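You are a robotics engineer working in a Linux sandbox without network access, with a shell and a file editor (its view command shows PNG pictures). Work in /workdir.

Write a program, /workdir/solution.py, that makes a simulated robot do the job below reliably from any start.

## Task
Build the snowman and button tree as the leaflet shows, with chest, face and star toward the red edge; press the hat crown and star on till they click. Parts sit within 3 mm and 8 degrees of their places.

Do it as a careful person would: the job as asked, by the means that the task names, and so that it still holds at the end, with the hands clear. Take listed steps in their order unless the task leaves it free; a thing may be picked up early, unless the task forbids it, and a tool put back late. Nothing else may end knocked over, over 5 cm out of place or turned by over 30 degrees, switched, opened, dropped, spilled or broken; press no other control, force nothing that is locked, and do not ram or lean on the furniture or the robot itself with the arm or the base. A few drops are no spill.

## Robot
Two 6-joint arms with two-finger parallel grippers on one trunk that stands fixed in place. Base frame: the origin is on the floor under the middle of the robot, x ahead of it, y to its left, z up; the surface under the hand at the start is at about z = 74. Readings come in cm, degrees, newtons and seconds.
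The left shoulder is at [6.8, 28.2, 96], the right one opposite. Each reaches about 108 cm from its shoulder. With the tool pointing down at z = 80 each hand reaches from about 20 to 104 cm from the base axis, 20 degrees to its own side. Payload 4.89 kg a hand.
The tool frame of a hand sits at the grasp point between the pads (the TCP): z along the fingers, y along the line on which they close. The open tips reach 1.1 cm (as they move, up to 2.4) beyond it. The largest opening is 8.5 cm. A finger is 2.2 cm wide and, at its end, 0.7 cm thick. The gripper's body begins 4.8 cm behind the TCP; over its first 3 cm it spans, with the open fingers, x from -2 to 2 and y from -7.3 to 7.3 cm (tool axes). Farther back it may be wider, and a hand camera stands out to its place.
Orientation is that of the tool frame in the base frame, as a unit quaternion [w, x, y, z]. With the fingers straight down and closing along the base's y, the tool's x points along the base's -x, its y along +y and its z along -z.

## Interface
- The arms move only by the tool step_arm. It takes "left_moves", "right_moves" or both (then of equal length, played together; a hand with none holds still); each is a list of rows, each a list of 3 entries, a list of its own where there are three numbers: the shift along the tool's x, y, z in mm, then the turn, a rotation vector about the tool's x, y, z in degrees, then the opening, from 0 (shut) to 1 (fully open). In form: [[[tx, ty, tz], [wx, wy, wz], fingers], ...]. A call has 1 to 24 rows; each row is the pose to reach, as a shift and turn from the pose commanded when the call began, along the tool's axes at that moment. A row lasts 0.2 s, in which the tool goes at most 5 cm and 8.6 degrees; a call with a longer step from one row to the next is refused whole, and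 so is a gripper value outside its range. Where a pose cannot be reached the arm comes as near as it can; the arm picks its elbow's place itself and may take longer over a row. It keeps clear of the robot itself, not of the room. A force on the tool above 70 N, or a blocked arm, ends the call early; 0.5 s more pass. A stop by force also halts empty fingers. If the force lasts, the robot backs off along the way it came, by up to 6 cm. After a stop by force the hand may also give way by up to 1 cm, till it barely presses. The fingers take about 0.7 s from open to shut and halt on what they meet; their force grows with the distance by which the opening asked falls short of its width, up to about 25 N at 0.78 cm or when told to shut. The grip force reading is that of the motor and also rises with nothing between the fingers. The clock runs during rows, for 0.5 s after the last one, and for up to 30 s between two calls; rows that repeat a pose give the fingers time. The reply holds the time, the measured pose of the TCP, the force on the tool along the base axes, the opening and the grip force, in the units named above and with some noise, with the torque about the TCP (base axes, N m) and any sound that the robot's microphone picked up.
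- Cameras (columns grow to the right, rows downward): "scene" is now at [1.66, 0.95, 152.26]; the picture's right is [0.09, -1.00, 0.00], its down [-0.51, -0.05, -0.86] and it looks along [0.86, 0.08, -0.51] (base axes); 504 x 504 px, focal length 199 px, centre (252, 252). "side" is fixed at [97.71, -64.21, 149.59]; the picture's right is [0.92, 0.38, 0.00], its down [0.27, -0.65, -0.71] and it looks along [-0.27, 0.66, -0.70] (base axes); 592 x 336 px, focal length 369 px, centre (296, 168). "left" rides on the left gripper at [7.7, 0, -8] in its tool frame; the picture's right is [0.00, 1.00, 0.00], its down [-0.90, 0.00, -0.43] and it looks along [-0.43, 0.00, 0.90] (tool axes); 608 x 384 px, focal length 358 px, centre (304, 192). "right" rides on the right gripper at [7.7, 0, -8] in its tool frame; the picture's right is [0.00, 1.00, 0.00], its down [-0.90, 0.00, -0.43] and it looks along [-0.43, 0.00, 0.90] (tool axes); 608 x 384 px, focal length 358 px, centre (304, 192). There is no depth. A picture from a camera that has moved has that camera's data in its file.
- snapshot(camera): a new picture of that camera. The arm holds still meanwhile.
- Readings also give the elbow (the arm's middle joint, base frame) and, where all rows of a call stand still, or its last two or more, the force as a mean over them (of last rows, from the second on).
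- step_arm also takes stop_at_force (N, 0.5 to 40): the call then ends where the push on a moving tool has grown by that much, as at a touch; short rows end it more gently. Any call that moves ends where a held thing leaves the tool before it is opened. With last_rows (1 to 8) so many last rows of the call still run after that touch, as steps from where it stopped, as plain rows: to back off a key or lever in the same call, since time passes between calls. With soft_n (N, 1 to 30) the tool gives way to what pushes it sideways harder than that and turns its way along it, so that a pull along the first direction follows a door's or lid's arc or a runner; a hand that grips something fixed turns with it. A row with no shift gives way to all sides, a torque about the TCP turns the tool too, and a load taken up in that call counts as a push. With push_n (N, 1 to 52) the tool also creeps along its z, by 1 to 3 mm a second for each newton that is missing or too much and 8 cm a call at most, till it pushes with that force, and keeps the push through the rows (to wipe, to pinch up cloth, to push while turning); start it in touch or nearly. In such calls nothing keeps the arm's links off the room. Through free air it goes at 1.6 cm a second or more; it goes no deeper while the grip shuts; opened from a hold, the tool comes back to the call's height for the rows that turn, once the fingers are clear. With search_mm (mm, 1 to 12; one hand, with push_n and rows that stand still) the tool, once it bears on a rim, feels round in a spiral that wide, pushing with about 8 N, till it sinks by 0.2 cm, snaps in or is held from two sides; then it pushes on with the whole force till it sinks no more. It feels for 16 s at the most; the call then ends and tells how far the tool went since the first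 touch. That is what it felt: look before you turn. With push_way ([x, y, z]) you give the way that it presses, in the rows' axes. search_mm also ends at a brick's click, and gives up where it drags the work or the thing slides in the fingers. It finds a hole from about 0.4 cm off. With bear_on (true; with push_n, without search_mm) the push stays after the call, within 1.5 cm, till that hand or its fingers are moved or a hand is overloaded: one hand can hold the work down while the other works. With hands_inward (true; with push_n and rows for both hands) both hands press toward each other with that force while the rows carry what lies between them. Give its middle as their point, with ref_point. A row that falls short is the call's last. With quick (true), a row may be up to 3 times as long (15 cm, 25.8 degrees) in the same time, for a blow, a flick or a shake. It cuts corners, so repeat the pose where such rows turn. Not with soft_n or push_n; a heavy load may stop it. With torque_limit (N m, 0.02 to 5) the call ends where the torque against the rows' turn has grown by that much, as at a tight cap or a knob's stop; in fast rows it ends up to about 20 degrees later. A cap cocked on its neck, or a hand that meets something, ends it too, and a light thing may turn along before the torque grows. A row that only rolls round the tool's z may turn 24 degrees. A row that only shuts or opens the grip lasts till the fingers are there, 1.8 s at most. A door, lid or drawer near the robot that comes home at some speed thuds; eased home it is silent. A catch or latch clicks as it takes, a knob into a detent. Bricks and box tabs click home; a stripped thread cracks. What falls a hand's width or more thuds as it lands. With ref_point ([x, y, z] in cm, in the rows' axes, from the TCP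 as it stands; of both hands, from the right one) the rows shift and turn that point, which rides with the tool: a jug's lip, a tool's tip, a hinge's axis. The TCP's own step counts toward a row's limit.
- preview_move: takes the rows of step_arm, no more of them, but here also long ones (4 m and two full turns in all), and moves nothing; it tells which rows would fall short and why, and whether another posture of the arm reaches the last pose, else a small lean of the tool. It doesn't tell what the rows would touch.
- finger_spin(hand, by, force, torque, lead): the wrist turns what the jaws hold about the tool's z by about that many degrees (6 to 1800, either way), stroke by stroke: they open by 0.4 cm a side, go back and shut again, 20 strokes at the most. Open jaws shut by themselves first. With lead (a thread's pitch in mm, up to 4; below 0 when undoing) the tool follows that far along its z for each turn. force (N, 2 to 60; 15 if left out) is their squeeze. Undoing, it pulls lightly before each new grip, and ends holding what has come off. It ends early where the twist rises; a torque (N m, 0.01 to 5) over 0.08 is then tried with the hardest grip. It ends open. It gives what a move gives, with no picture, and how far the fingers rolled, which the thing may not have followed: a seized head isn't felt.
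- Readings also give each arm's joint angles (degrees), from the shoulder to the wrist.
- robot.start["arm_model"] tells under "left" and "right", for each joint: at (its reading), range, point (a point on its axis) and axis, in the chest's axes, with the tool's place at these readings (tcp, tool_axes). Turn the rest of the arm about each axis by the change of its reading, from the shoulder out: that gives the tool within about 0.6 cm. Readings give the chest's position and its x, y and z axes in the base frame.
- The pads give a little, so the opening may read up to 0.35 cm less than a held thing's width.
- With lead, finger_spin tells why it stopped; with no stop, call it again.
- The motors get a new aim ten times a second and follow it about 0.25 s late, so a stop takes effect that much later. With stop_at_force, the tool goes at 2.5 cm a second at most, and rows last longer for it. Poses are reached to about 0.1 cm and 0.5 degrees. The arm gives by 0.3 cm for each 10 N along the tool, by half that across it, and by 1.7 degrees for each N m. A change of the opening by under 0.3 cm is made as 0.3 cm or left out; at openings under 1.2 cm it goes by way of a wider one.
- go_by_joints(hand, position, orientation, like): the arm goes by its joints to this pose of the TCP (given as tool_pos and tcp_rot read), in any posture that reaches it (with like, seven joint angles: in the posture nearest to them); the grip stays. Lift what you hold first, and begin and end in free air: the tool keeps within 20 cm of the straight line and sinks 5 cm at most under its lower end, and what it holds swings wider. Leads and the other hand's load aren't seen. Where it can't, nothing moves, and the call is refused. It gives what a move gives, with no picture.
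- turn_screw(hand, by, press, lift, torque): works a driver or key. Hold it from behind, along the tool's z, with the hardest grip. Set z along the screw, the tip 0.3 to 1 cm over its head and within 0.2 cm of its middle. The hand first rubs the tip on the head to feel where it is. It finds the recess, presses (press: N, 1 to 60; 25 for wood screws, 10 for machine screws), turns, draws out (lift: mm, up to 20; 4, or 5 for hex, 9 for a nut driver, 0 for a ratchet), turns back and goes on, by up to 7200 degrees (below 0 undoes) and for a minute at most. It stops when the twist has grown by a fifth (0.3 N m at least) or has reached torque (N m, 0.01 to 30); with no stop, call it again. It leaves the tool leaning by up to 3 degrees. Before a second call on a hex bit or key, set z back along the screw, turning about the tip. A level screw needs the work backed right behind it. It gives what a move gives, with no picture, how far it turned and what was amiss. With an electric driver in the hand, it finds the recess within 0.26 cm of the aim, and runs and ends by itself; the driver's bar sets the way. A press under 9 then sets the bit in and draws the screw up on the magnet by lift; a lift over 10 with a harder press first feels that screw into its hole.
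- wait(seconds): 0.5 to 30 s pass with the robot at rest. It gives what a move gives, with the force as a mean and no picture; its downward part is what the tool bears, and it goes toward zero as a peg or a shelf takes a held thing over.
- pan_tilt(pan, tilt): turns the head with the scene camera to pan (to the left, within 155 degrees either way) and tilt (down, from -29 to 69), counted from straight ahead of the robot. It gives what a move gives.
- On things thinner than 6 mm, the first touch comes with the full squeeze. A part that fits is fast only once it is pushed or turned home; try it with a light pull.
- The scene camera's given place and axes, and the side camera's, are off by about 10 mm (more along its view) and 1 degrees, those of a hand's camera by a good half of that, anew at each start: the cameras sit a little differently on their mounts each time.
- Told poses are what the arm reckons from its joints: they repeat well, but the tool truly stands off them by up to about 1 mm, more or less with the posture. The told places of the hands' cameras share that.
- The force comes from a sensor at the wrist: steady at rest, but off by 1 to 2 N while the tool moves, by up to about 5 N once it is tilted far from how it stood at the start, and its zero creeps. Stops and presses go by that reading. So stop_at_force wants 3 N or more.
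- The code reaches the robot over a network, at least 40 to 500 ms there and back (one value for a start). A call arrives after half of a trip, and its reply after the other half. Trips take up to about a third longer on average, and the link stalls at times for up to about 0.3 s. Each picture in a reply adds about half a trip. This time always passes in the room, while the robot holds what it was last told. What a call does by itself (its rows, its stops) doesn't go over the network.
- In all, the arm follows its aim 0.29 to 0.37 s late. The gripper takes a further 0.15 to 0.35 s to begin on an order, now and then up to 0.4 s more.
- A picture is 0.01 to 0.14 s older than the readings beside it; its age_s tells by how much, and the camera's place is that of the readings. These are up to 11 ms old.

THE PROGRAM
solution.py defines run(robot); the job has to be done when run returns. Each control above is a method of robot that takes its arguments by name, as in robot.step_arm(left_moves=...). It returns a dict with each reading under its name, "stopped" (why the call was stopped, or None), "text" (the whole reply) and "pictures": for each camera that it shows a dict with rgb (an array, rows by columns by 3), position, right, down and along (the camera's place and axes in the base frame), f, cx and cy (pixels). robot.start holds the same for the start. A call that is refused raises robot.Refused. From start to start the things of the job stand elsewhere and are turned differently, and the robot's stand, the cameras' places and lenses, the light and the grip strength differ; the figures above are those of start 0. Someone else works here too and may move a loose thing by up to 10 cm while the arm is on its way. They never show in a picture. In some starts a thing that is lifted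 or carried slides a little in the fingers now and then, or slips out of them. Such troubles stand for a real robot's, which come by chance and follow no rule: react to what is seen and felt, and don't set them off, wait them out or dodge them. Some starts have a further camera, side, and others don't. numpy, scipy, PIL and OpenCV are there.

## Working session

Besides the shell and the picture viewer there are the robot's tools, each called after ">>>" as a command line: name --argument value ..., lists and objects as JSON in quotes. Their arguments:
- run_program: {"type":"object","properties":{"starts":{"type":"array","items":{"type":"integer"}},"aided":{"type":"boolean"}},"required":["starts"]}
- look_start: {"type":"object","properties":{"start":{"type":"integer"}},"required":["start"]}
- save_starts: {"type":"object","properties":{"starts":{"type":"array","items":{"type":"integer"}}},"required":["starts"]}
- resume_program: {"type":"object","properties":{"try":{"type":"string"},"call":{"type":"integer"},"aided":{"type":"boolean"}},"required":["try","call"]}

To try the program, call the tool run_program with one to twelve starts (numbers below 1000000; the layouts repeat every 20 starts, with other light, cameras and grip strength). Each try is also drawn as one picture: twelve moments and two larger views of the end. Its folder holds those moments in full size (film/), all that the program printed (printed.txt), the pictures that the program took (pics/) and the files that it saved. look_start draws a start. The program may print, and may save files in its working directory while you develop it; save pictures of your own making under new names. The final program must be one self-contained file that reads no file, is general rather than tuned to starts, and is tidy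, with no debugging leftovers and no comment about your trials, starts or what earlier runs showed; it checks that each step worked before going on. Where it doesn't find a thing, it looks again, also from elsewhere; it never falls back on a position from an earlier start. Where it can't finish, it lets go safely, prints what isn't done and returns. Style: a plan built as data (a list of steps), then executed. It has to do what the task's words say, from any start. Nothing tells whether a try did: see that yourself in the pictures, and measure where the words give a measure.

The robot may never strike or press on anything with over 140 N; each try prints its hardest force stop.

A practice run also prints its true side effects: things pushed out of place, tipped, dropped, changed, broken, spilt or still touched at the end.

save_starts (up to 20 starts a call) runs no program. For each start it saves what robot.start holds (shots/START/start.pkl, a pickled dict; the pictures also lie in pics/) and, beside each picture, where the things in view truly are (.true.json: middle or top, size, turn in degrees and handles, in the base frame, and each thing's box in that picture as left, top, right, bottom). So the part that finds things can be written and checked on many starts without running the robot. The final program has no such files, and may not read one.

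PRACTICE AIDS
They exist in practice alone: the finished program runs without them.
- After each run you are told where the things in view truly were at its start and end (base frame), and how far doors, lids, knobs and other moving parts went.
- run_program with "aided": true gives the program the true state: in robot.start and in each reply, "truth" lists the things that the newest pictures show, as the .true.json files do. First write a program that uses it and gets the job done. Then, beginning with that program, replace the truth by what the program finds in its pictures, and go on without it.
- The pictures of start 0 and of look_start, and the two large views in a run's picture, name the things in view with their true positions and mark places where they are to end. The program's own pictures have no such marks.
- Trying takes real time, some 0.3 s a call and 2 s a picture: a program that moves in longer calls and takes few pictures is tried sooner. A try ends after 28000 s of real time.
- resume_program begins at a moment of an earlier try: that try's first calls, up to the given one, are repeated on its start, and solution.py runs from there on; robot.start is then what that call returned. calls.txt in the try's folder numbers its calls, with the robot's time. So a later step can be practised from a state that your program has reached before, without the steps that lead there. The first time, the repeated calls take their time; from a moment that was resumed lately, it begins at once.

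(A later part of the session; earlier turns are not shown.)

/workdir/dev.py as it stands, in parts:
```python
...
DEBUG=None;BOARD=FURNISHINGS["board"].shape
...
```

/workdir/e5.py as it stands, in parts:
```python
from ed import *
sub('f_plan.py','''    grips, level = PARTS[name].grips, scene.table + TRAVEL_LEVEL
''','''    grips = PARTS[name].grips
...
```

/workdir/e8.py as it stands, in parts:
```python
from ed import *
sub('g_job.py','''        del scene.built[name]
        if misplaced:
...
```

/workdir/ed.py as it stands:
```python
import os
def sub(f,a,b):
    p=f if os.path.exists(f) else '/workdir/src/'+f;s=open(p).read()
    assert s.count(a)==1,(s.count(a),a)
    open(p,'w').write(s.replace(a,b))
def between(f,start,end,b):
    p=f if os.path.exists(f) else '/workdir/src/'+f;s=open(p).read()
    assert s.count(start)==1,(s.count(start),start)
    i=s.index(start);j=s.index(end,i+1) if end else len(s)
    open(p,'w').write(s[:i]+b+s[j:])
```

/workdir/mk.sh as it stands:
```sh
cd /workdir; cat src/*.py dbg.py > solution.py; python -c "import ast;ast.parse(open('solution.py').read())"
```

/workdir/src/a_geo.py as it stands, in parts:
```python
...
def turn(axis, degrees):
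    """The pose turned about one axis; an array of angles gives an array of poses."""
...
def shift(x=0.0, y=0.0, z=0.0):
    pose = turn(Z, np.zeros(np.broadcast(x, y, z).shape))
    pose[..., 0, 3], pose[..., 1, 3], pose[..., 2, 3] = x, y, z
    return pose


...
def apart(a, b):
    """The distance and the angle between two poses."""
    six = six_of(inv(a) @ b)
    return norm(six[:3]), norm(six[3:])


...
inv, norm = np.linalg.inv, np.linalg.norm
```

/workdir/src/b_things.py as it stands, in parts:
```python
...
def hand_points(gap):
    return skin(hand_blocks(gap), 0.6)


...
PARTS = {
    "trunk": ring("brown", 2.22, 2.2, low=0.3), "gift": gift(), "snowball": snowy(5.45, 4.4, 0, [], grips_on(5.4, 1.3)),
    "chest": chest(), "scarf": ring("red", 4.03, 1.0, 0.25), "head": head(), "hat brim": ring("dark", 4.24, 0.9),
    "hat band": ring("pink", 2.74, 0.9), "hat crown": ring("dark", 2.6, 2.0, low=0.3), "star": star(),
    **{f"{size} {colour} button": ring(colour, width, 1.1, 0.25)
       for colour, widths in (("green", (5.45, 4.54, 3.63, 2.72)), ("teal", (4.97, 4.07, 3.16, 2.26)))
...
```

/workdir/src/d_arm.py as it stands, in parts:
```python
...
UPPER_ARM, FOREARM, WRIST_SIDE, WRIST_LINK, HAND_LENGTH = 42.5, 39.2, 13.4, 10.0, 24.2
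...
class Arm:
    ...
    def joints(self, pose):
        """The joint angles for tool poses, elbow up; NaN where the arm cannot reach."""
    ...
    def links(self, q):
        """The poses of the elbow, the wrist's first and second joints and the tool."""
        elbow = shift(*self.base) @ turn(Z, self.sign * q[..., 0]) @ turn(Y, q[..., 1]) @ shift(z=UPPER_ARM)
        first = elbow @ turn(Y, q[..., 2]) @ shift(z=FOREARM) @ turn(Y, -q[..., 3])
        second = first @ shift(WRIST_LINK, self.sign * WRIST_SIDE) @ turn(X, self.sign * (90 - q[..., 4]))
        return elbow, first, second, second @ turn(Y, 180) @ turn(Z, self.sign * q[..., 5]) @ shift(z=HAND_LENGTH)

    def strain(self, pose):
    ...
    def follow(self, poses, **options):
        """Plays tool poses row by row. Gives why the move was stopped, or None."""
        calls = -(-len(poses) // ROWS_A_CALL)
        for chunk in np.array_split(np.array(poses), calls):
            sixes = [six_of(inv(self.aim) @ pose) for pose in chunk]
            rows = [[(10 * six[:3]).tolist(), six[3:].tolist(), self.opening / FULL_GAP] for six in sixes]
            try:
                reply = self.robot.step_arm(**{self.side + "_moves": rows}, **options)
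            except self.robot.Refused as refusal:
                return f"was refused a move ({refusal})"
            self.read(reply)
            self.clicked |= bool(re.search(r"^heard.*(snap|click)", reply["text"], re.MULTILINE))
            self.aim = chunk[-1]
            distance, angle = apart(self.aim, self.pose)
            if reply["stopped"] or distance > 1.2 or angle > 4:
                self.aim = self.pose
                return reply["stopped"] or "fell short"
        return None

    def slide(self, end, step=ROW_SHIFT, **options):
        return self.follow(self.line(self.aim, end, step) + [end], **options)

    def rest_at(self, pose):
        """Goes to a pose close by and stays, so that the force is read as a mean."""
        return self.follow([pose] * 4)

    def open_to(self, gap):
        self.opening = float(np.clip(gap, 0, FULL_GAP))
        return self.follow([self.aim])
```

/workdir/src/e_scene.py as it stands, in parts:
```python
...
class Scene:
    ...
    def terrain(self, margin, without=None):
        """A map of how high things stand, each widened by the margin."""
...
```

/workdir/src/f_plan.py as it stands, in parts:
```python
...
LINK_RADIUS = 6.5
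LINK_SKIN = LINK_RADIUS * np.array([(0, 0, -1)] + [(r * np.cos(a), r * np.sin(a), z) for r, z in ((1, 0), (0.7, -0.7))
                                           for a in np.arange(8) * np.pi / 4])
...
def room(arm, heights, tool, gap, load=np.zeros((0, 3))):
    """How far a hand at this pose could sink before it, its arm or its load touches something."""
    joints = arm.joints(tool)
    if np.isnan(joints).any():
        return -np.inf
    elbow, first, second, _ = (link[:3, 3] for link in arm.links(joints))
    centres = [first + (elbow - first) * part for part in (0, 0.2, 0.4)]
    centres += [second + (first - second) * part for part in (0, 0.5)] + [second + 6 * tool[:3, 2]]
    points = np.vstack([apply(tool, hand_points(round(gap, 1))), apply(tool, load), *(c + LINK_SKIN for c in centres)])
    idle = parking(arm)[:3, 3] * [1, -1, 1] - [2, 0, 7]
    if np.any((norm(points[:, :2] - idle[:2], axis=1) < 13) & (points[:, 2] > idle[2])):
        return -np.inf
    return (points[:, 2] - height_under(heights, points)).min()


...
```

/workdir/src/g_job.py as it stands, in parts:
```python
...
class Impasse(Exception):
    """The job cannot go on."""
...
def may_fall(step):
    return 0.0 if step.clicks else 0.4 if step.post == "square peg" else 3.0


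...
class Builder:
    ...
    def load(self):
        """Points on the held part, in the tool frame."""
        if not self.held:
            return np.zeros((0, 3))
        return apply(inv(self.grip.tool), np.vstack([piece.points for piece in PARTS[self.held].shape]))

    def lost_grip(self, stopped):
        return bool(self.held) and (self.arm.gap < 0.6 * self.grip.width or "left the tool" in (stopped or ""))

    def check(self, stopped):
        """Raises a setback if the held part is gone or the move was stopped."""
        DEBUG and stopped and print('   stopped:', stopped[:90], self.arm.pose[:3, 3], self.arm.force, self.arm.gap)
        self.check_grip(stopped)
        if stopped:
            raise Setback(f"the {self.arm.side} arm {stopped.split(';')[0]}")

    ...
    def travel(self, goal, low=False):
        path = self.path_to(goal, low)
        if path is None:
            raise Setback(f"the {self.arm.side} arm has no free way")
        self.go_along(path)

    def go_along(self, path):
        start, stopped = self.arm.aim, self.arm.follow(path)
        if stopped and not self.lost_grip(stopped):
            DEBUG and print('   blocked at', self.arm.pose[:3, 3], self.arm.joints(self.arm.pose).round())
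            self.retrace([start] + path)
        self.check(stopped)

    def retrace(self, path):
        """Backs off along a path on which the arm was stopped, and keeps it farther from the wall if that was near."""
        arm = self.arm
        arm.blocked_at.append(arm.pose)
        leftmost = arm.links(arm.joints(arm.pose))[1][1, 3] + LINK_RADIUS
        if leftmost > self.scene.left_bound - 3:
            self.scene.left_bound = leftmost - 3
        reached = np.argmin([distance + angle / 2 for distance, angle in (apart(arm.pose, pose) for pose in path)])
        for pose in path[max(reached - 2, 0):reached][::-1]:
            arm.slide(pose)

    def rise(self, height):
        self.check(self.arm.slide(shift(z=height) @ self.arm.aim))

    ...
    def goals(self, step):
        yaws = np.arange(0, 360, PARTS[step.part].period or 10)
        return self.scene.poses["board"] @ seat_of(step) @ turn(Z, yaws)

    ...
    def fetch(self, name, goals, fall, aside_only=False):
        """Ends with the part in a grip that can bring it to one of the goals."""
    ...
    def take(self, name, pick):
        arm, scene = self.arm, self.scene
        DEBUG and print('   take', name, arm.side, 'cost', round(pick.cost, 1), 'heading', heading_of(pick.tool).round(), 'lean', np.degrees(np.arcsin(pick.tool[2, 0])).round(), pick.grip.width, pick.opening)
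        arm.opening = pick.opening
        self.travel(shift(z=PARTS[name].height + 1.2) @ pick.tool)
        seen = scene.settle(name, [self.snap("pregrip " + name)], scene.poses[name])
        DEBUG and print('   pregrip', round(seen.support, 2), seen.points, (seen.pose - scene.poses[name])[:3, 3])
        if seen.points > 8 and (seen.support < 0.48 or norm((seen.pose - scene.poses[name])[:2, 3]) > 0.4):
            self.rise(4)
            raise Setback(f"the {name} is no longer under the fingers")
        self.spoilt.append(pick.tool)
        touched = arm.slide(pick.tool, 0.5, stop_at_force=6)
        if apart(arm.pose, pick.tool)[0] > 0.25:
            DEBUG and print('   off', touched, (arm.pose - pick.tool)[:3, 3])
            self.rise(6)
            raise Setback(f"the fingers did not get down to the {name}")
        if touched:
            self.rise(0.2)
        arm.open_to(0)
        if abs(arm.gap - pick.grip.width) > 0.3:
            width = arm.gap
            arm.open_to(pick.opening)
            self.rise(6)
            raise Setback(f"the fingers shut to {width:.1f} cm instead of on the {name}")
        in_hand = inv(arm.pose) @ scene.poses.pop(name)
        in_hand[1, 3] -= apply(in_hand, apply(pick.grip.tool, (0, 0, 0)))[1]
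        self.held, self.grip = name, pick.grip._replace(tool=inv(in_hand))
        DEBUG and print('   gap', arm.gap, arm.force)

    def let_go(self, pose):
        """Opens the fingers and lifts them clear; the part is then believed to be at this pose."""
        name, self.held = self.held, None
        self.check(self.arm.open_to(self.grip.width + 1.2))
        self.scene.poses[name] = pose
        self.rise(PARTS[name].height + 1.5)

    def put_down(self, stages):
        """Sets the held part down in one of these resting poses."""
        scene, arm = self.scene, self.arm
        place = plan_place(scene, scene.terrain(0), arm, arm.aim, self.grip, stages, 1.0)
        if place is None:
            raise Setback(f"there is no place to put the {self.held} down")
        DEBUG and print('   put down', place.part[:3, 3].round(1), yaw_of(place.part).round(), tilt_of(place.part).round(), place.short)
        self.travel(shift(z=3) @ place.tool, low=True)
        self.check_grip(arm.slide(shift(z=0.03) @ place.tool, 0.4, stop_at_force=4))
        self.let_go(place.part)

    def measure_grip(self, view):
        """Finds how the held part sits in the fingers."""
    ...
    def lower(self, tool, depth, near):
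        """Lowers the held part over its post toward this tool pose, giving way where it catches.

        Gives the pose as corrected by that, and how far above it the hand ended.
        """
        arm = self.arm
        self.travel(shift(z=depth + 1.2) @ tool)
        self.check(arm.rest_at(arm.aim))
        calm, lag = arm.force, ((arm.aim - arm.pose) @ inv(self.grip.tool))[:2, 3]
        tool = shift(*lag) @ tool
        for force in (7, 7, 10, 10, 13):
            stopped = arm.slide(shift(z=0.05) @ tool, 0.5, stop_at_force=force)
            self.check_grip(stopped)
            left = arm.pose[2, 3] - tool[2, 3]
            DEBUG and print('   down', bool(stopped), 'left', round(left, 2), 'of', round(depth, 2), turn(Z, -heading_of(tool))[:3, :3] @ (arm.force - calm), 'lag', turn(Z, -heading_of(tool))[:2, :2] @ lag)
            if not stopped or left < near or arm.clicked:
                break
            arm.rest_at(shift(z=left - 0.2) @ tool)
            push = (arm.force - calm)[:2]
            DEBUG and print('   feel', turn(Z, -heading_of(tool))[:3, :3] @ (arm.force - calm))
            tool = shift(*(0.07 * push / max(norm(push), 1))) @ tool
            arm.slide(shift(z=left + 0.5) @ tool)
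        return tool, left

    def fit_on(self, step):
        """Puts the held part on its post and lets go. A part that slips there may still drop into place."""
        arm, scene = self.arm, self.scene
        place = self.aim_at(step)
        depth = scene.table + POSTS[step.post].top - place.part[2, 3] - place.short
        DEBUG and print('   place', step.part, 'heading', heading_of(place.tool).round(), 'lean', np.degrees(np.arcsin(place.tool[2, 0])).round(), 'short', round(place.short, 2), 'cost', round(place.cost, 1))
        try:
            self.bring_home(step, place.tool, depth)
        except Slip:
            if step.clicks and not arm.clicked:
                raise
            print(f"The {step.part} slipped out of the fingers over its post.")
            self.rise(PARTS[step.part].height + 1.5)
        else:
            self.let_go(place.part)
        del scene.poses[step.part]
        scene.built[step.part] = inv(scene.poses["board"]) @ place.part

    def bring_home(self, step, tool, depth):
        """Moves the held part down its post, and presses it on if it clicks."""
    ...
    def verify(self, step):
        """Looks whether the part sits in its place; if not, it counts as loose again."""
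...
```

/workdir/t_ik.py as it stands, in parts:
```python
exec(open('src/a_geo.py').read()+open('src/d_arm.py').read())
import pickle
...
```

```bash
cd /workdir; awk '/^gift [0-9]/,/^snowball [0-9]/' runs/026_start812/dbg.txt | cut -c1-170; awk '/^star [0-9]/,0' runs/026_start800/dbg.txt | cut -c1-170
```

```text
gift 163.3
   sight gift 0.83 [54.15 33.13 74.45] -2.5 0.0 [-0.03 -0.05  0.  ]
   take gift left cost 0.1 heading -3.0 lean 33.0 2.6 4.2
   pregrip 0.08 177 [ 0.06 -0.06 -0.  ]
gift: the gift is no longer under the fingers; trying again
   sight gift 0.0 [52.18 32.77 74.45] 85.0 0.0 [-1.97 -0.37 -0.  ]
   sight gift 0.0 [56.67 32.37 74.45] 5.0 0.0 [ 2.52 -0.76 -0.  ]
   track board 0.0 0 [0. 0. 0.]
   track blue tray 0.98 90 [-0.06  0.18 -0.25]
   track tan tray 0.0 0 [ 0.  0. -0.]
   sight gift 0.91 [59.59 30.87 74.45] 86.7 0.0 [-0.06 -0.07  0.01]
   take gift left cost 0.9 heading -3.0 lean 22.0 2.6 4.2
   pregrip 0.91 178 [ 0.04 -0.01 -0.01]
   gap 2.58 [-0.2  1.3  1.9]
   in hand gift ((0.76), 145, ([-0.2 , -0.07,  0.  ,  0.  , -0.  ,  0.  ])) ((0.76), 144, ([-0.2 , -0.06,  0.  ,  0.  , -0.  ,  0.  ]))
   track board 0.99 339 [0.01 0.05 0.07]
   in hand gift ((0.75), 146, ([0.  , 0.01, 0.  , 0.  , 0.  , 0.  ])) ((0.77), 146, ([ 0., -0.,  0.,  0.,  0.,  0.]))
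   track board 0.94 226 [-0.05  0.07  0.07]
   place gift heading -86.0 lean 22.0 short 0 cost 0.0
   down True left 0.55 of 1.3 [ 0.25 -0.72  0.5 ] lag [ 0.  -0.1]
   feel [0.05 0.7  4.  ]
   down True left 0.55 of 1.3 [-0.01 -0.1   0.3 ] lag [ 0.  -0.1]
   feel [-0.31  1.32  4.  ]
   down True left 0.54 of 1.3 [-0.09  0.21  0.7 ] lag [ 0.  -0.1]
   feel [-1.25 -0.61  4.8 ]
   down True left 0.53 of 1.3 [ 0.06 -0.51  0.6 ] lag [ 0.  -0.1]
   feel [ 1.42 -1.2   4.3 ]
   down True left 0.54 of 1.3 [-0.21 -0.19  1.  ] lag [ 0.  -0.1]
   feel [-0.72  1.15  4.6 ]
gift: the gift stuck 0.5 cm above its place; trying again
   in hand gift ((0.77), 146, ([ 0.  , -0.02, -0.  , -0.  ,  0.  ,  0.  ])) ((0.77), 146, ([ 0.  , -0.02, -0.  , -0.  ,  0.  ,  0.  ]))
   track board 0.99 339 [ 0.07 -0.05 -0.  ]
   in hand gift ((0.76), 146, ([ 0.  ,  0.02, -0.  ,  0.  , -0.  ,  0.  ])) ((0.77), 146, ([ 0.  ,  0.02, -0.  ,  0.  , -0.  ,  0.  ]))
   track board 0.95 221 [-0.01  0.04  0.09]
   place gift heading -86.0 lean 22.0 short 0 cost 0.0
   down True left 0.52 of 1.3 [-0.57 -0.96  0.6 ] lag [-0.02 -0.01]
   feel [-1.6  -1.39  4.7 ]
   down True left 0.54 of 1.3 [-0.32 -0.28  0.5 ] lag [-0.02 -0.01]
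   feel [ 0.83 -1.06  4.1 ]
   down True left 0.54 of 1.3 [ 0.29 -0.12  1.  ] lag [-0.02 -0.01]
   feel [-0.86 -0.84  4.4 ]
   down True left 0.51 of 1.3 [ 0.5  -0.04  1.4 ] lag [-0.02 -0.01]
   feel [-0.35 -0.68  5.1 ]
   down True left 0.51 of 1.3 [-0.1   0.01  1.  ] lag [-0.02 -0.01]
   feel [-1.26 -0.81  4.5 ]
gift: the gift stuck 0.5 cm above its place; trying again
   put down [ 61.5 -22.6  74.4] -60.0 0.0 0
   sight gift 0.86 [ 61.53 -22.79  74.43] 30.4 0.0 [-0.   -0.17 -0.01]
   take gift right cost 0.1 heading -60.0 lean 33.0 2.6 4.2
   pregrip 0.83 185 [ 0.02 -0.05  0.  ]
   gap 2.58 [-0.4  0.7  0.8]
   in hand gift ((0.87), 155, ([-0.02,  0.  , -0.  , -0.  , -0.  , -0.  ])) ((0.87), 155, ([-0.02,  0.  , -0.  , -0.  , -0.  , -0.  ]))
   track board 1.0 340 [-0.09 -0.07 -0.46]
   in hand gift ((0.79), 153, ([ 0.  , -0.05,  0.  , -0.  ,  0.  ,  0.  ])) ((0.77), 153, ([ 0.  , -0.05,  0.  , -0.  ,  0.  ,  0.  ]))
   track board 1.0 243 [0.01 0.03 0.07]
   place gift heading -87.0 lean 33.0 short 0 cost 0.0
   down False left 0.1 of 1.3 [0.01 0.2  0.  ] lag [-0.09 -0.09]
   track board 0.98 365 [0.03 0.01 0.01]
   verify gift 0.93 93 [ 0.06 -0.03  0.01  0.    0.   -0.26]
snowball 311.9
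star 675.7
   sight star 0.87 [97.77 -8.59 74.68] 40.7 90.3 [-0.    0.25  0.03]
   take star right cost 2.1 heading -139.0 lean 36.0 4.96 6.5600000000000005
   pregrip 0.92 109 [-0.   -0.07 -0.02]
   gap 5.01 [-1.3 -2.3  0.3]
   put down [ 70.7 -18.5  75.3] 60.0 95.0 0.16100458474724916
   sight star 0.89 [ 70.49 -18.81  75.31] 61.3 93.7 [-0.16 -0.21  0.08]
   take star right cost 0.4 heading -29.0 lean 37.0 4.0 5.6
   pregrip 0.91 106 [ 0.01 -0.   -0.08]
   gap 4.04 [ 1.7 -0.8 -0.6]
   put down [ 65.4 -21.3  74.3] 60.0 0.0 0
   sight star 0.84 [ 65.23 -21.31  74.34] 61.3 0.0 [-0.21  0.03 -0.  ]
   take star right cost 0.1 heading 61.0 lean 33.0 1.2 2.8
   pregrip 0.98 53 [ 0.02 -0.01 -0.  ]
   gap 1.2 [-0.6  2.5  0.9]
   in hand star ((0.55), 19, ([ 0.23, -0.  , -0.  , -0.  , -0.  , -0.  ])) ((0.55), 19, ([ 0.23, -0.  , -0.  , -0.  , -0.  , -0.  ]))
   track board 0.99 215 [ 0.04 -0.18 -0.02]
   tip 0.89 9 [0.05 0.04]
   place star heading -177.0 lean 33.0 short 0 cost 0.0
   down True left 2.05 of 1.4 [-0.63 -0.47  1.2 ] lag [ 0.02 -0.06]
   feel [0.06 1.1  3.4 ]
   down True left 2.05 of 1.4 [ 0.46 -0.73  0.7 ] lag [ 0.02 -0.06]
   feel [0.98 1.45 3.7 ]
   down True left 2.03 of 1.4 [ 0.38 -0.42  0.3 ] lag [ 0.02 -0.06]
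   feel [ 0.98 -2.16  3.8 ]
   down True left 2.03 of 1.4 [ 0.4  -0.02  0.5 ] lag [ 0.02 -0.06]
   feel [0.18 1.49 3.6 ]
   down True left 2.04 of 1.4 [-0.02 -0.4   1.2 ] lag [ 0.02 -0.06]
   feel [ 0.6  -1.84  3.3 ]
star: the star stuck 2.0 cm above its place; trying again
   in hand star ((0.54), 19, ([0.24, 0.  , 0.  , 0.  , 0.  , 0.  ])) ((0.54), 19, ([0.24, 0.  , 0.  , 0.  , 0.  , 0.  ]))
   track board 0.99 215 [-0.06 -0.03  0.07]
   tip 0.89 9 [0.05 0.01]
   place star heading -177.0 lean 33.0 short 0 cost 0.0
   down True left 2.04 of 1.4 [-1.2   0.07  1.1 ] lag [-0.05 -0.03]
   feel [1.03 0.44 4.1 ]
   down True left 2.05 of 1.4 [-1.   -0.04  0.8 ] lag [-0.05 -0.03]
   feel [-0.58  0.43  3.4 ]
   down True left 2.04 of 1.4 [-0.72 -0.26  1.1 ] lag [-0.05 -0.03]
   feel [-0.94 -0.65  2.6 ]
   down True left 2.03 of 1.4 [-0.21 -0.19  0.5 ] lag [-0.05 -0.03]
   feel [0.57 1.27 3.2 ]
   down True left 2.04 of 1.4 [-0.84 -0.65  0.7 ] lag [-0.05 -0.03]
   feel [1.21 0.13 2.6 ]
star: the star stuck 2.0 cm above its place; trying again
   put down [ 71.4 -16.8  74.3] 150.0 0.0 0
   sight star 0.87 [ 71.02 -16.6   74.34] 149.8 0.0 [-0.42  0.24 -0.  ]
   take star right cost 0.0 heading -210.0 lean 33.0 1.2 2.8
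   pregrip 0.88 54 [ 0.02 -0.04  0.  ]
   gap 1.2 [-2.9  0.3  0.9]
   in hand star ((0.92), 23, ([ 0.02, -0.01, -0.  , -0.  , -0.  ,  0.  ])) ((0.92), 23, ([ 0.02, -0.01, -0.  , -0.  , -0.  ,  0.  ]))
   track board 0.99 216 [-0.04 -0.    0.05]
   tip 0.89 9 [0.04 0.01]
   place star heading -177.0 lean 33.0 short 0 cost 0.0
   down False left 0.22 of 1.4 [-0.19  0.11  3.5 ] lag [-0.09  0.02]
   press 12 False 0.18 [-3.7 -2.  12.8]
    heard: snap t 856.1 call 410
   press 20 False 0.07 [-4.1 -2.8 16.7]
   track board 0.98 186 [-0.05 -0.01  0.05]
   verify star 0.9 33 [ 0.01  0.01 -0.07  0.    0.   -0.15]
The snowman and the tree are built.
   real 1339 cpu 103
```

```bash
cd /workdir; cat > e1.py <<'E'
from ed import *
sub('d_arm.py','''            self.aim = chunk[-1]
            distance, angle = apart(self.aim, self.pose)
            if reply["stopped"] or distance > 1.2 or angle > 4:
                self.aim = self.pose
                return reply["stopped"] or "fell short"
        return None
''','''            self.aim = self.pose if reply["stopped"] else chunk[-1]
            distance, angle = apart(self.aim, self.pose)
            if reply["stopped"] or distance > 1.5 or angle > 5:
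                return reply["stopped"] or "fell short"
        return None

    def true_up(self):
        """Counts further rows from where the hand rests in free air, so that errors do not add up."""
        self.aim = self.pose
''')
sub('g_job.py','''            self.retrace([start] + path)
        self.check(stopped)
''','''            self.retrace([start] + path)
        self.arm.true_up()
        self.check(stopped)
        
'''.replace('        \n',''))
sub('g_job.py','''        for pose in path[max(reached - 2, 0):reached][::-1]:
            arm.slide(pose)
''','''        for pose in path[max(reached - 2, 0):reached + 1][::-1]:
            arm.slide(pose)
''') if 0 else None
sub('g_job.py','''        for pose in path[max(reached - 2, 0):reached][::-1]:
            arm.slide(pose)
''','''        for pose in path[max(reached - 2, 0):reached][::-1]:
            arm.slide(pose)
        if len(arm.blocked_at) > 3:
            raise Impasse(f"the {arm.side} arm keeps being stopped")
''')
sub('g_job.py','if apart(arm.pose, pick.tool)[0] > 0.25:','if apart(arm.pose, pick.tool)[0] > 0.35:')
sub('g_job.py','''        if touched:
            self.rise(0.2)
''','''        DEBUG and print('   at', bool(touched), (arm.pose - pick.tool)[:3, 3])
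        if touched:
            self.rise(0.2)
''')
between('g_job.py','    def let_go(self, pose):','    def put_down(','''    def let_go(self, name):
        """Opens the fingers and lifts them clear of the part."""
        self.held = None
        self.check(self.arm.open_to(self.grip.width + 1.2))
        self.rise(PARTS[name].height + 1.5)

''')
sub('g_job.py','''        self.let_go(place.part)

    def measure_grip''','''        scene.poses[self.held] = place.part
        self.let_go(self.held)

    def measure_grip''')
sub('g_job.py','''            self.rise(PARTS[step.part].height + 1.5)
        else:
            self.let_go(place.part)
        del scene.poses[step.part]
        scene.built[step.part] = inv(scene.poses["board"]) @ place.part
''','''            del scene.poses[step.part]
        scene.built[step.part] = inv(scene.poses["board"]) @ place.part
        self.let_go(step.part)
''')
sub('g_job.py','''                if not self.held:
                    refused = 0
                    self.fetch(step.part, self.goals(step), may_fall(step))
                self.fit_on(step)
                self.verify(step)
''','''                if step.part not in self.scene.built:
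                    if not self.held:
                        refused = 0
                        self.fetch(step.part, self.goals(step), may_fall(step))
                    self.fit_on(step)
                self.verify(step)
''')
sub('g_job.py','''        self.travel(shift(z=depth + 1.2) @ tool)
        self.check(arm.rest_at(arm.aim))
        calm, lag = arm.force, ((arm.aim - arm.pose) @ inv(self.grip.tool))[:2, 3]
        tool = shift(*lag) @ tool
''','''        above = shift(z=depth + 1.2) @ tool
        self.travel(above)
        self.check(arm.rest_at(above))
        calm = arm.force
        DEBUG and (lag := ((arm.aim - arm.pose) @ inv(self.grip.tool))[:2, 3]) is None
''')
between('f_plan.py','LINK_SKIN =','Pick = ','''LINK_SKIN = np.array([(x, y, -np.sqrt(LINK_RADIUS ** 2 - x ** 2 - y ** 2))
                      for x, y in product(np.arange(-6.4, 6.5, 0.8), repeat=2) if np.hypot(x, y) < LINK_RADIUS])
''')
sub('f_plan.py','''    elbow, first, second, _ = (link[:3, 3] for link in arm.links(joints))
    centres = [first + (elbow - first) * part for part in (0, 0.2, 0.4)]
    centres += [second + (first - second) * part for part in (0, 0.5)] + [second + 6 * tool[:3, 2]]
''','''    elbow, first, corner, second, _ = (link[:3, 3] for link in arm.links(joints))
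    centres = [first + (elbow - first) * part for part in (0, 0.2, 0.4)]
    centres += [(first + corner) / 2, corner, second, second + 6 * tool[:3, 2]]
''')
sub('d_arm.py','''        """The poses of the elbow, the wrist's first and second joints and the tool."""''','''        """The poses of the elbow, the wrist's three joints and the tool."""''')
sub('d_arm.py','''        second = first @ shift(WRIST_LINK, self.sign * WRIST_SIDE) @ turn(X, self.sign * (90 - q[..., 4]))
        return elbow, first, second, second @ turn(Y, 180) @ turn(Z, self.sign * q[..., 5]) @ shift(z=HAND_LENGTH)
''','''        second = first @ shift(y=self.sign * WRIST_SIDE) @ turn(X, self.sign * (90 - q[..., 4]))
        third = second @ shift(WRIST_LINK) @ turn(Y, 180) @ turn(Z, self.sign * q[..., 5])
        return elbow, first, second, third, third @ shift(z=HAND_LENGTH)
''')
sub('f_plan.py','elbow, first, corner, second, _ =','elbow, first, second, third, _ =')
sub('f_plan.py','[(first + corner) / 2, corner, second, second + 6 * tool[:3, 2]]','[(first + second) / 2, second, third, third + 6 * tool[:3, 2]]')
E
python e1.py; sh mk.sh; cat dev.py | head -40; cat > q3.py <<'E'
from rv import *
import time
for run,call,q in (('026_start803',257,[17.1,69.9,47.3,144.8,109.2,-147.4]),('026_start819',312,[22.7,63.1,57.8,140.9,62.8,127.5])):
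    d=[x for x in load(run,lambda d:d['call']==call-1)][-1]
    s=d['scene'];arm=d['view'].arm;tool=arm.links(np.array(q))[-1]
    H=s.terrain(0,d['tag'][8:])
    t=time.time()
    for _ in range(100): r=room(arm,H,tool,5)
    print(tool[:3,3],arm.joints(tool).round(1),r,(time.time()-t)*10,'ms',len(hand_points(5)),len(LINK_SKIN))
E
python q3.py
```

```text
import glob,pickle,time,sys
exec(''.join(open(f).read() for f in sorted(glob.glob('/workdir/src/*.py'))))
from mont import mont
DEBUG=None;BOARD=FURNISHINGS["board"].shape
np.set_printoptions(precision=2,suppress=True,linewidth=170)
class FR: pass
fr=FR();fr.start=pickle.load(open('/workdir/shots/0/start.pkl','rb'))
def draw(view,items,crop=None,s=1,mask=True):
    im=np.clip(view.rgb[...,::-1]*125,0,255).astype(np.uint8)
    if mask: im[(cv2.morphologyEx(view.free.astype(np.uint8),cv2.MORPH_GRADIENT,np.ones((2,2),np.uint8))>0)]=(255,0,255)
    x,y,w,h=crop or (0,0,608,384)
    im=cv2.warpAffine(im,np.array([[s,0,-x*s+(s-1)/2],[0,s,-y*s+(s-1)/2]],float),(int(w*s),int(h*s)),flags=cv2.INTER_CUBIC)
    for shape,pose in items:
        for c,p,n in outline(view,shape,pose):
            for u in view.project(apply(pose,p)):
                cv2.circle(im,(int(((u[0]-x+.5)*s-.5)*8),int(((u[1]-y+.5)*s-.5)*8)),6,(0,255,255),-1,cv2.LINE_AA,3)
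    return im
def around(view,p,cm,px=300):
    u=view.project(np.array(p,float));r=int(cm*view.scale_at(p));return dict(crop=(int(u[0])-r,int(u[1])-r,2*r,2*r),s=px/2/r)
def calibrated(f):
    L,T=pickle.load(open(f,'rb'));b=T['snow board'];B=shift(*b['centre'][:2],74)@turn(Z,b['yaw']);out=[]
    for side in('right','left'):
        a=Arm(fr,side);V=[(t,View(p,a)) for t,s,p in L if s==side];P=B
        for k in range(2):
            F=fit([v for t,v in V if t in('survey','board')],BOARD,P,[2,2,.3,0,0,5],reaches=(16,12,8,6,4,3,2) if k==0 else (3,2,2),mount_play=[.7,.7,1.2,.7,.7,.7]);P=F.pose
        for t,v in V: v.uncover()
        print(side,six_of(inv(B)@P)[[0,1,2,5]],six_of(a.mount),round(F.support,2));out+=V
    return out,T
[94.46 -9.1  77.07] [  17.1   69.9   47.3  144.8  109.2 -147.4] -3.649203475168548 1.0448670387268066 ms 4615 213
[78.02 14.63 78.29] [ 22.7  63.1  57.8 140.9  62.8 127.5] -2.828932034535711 0.8221101760864258 ms 4615 213
```

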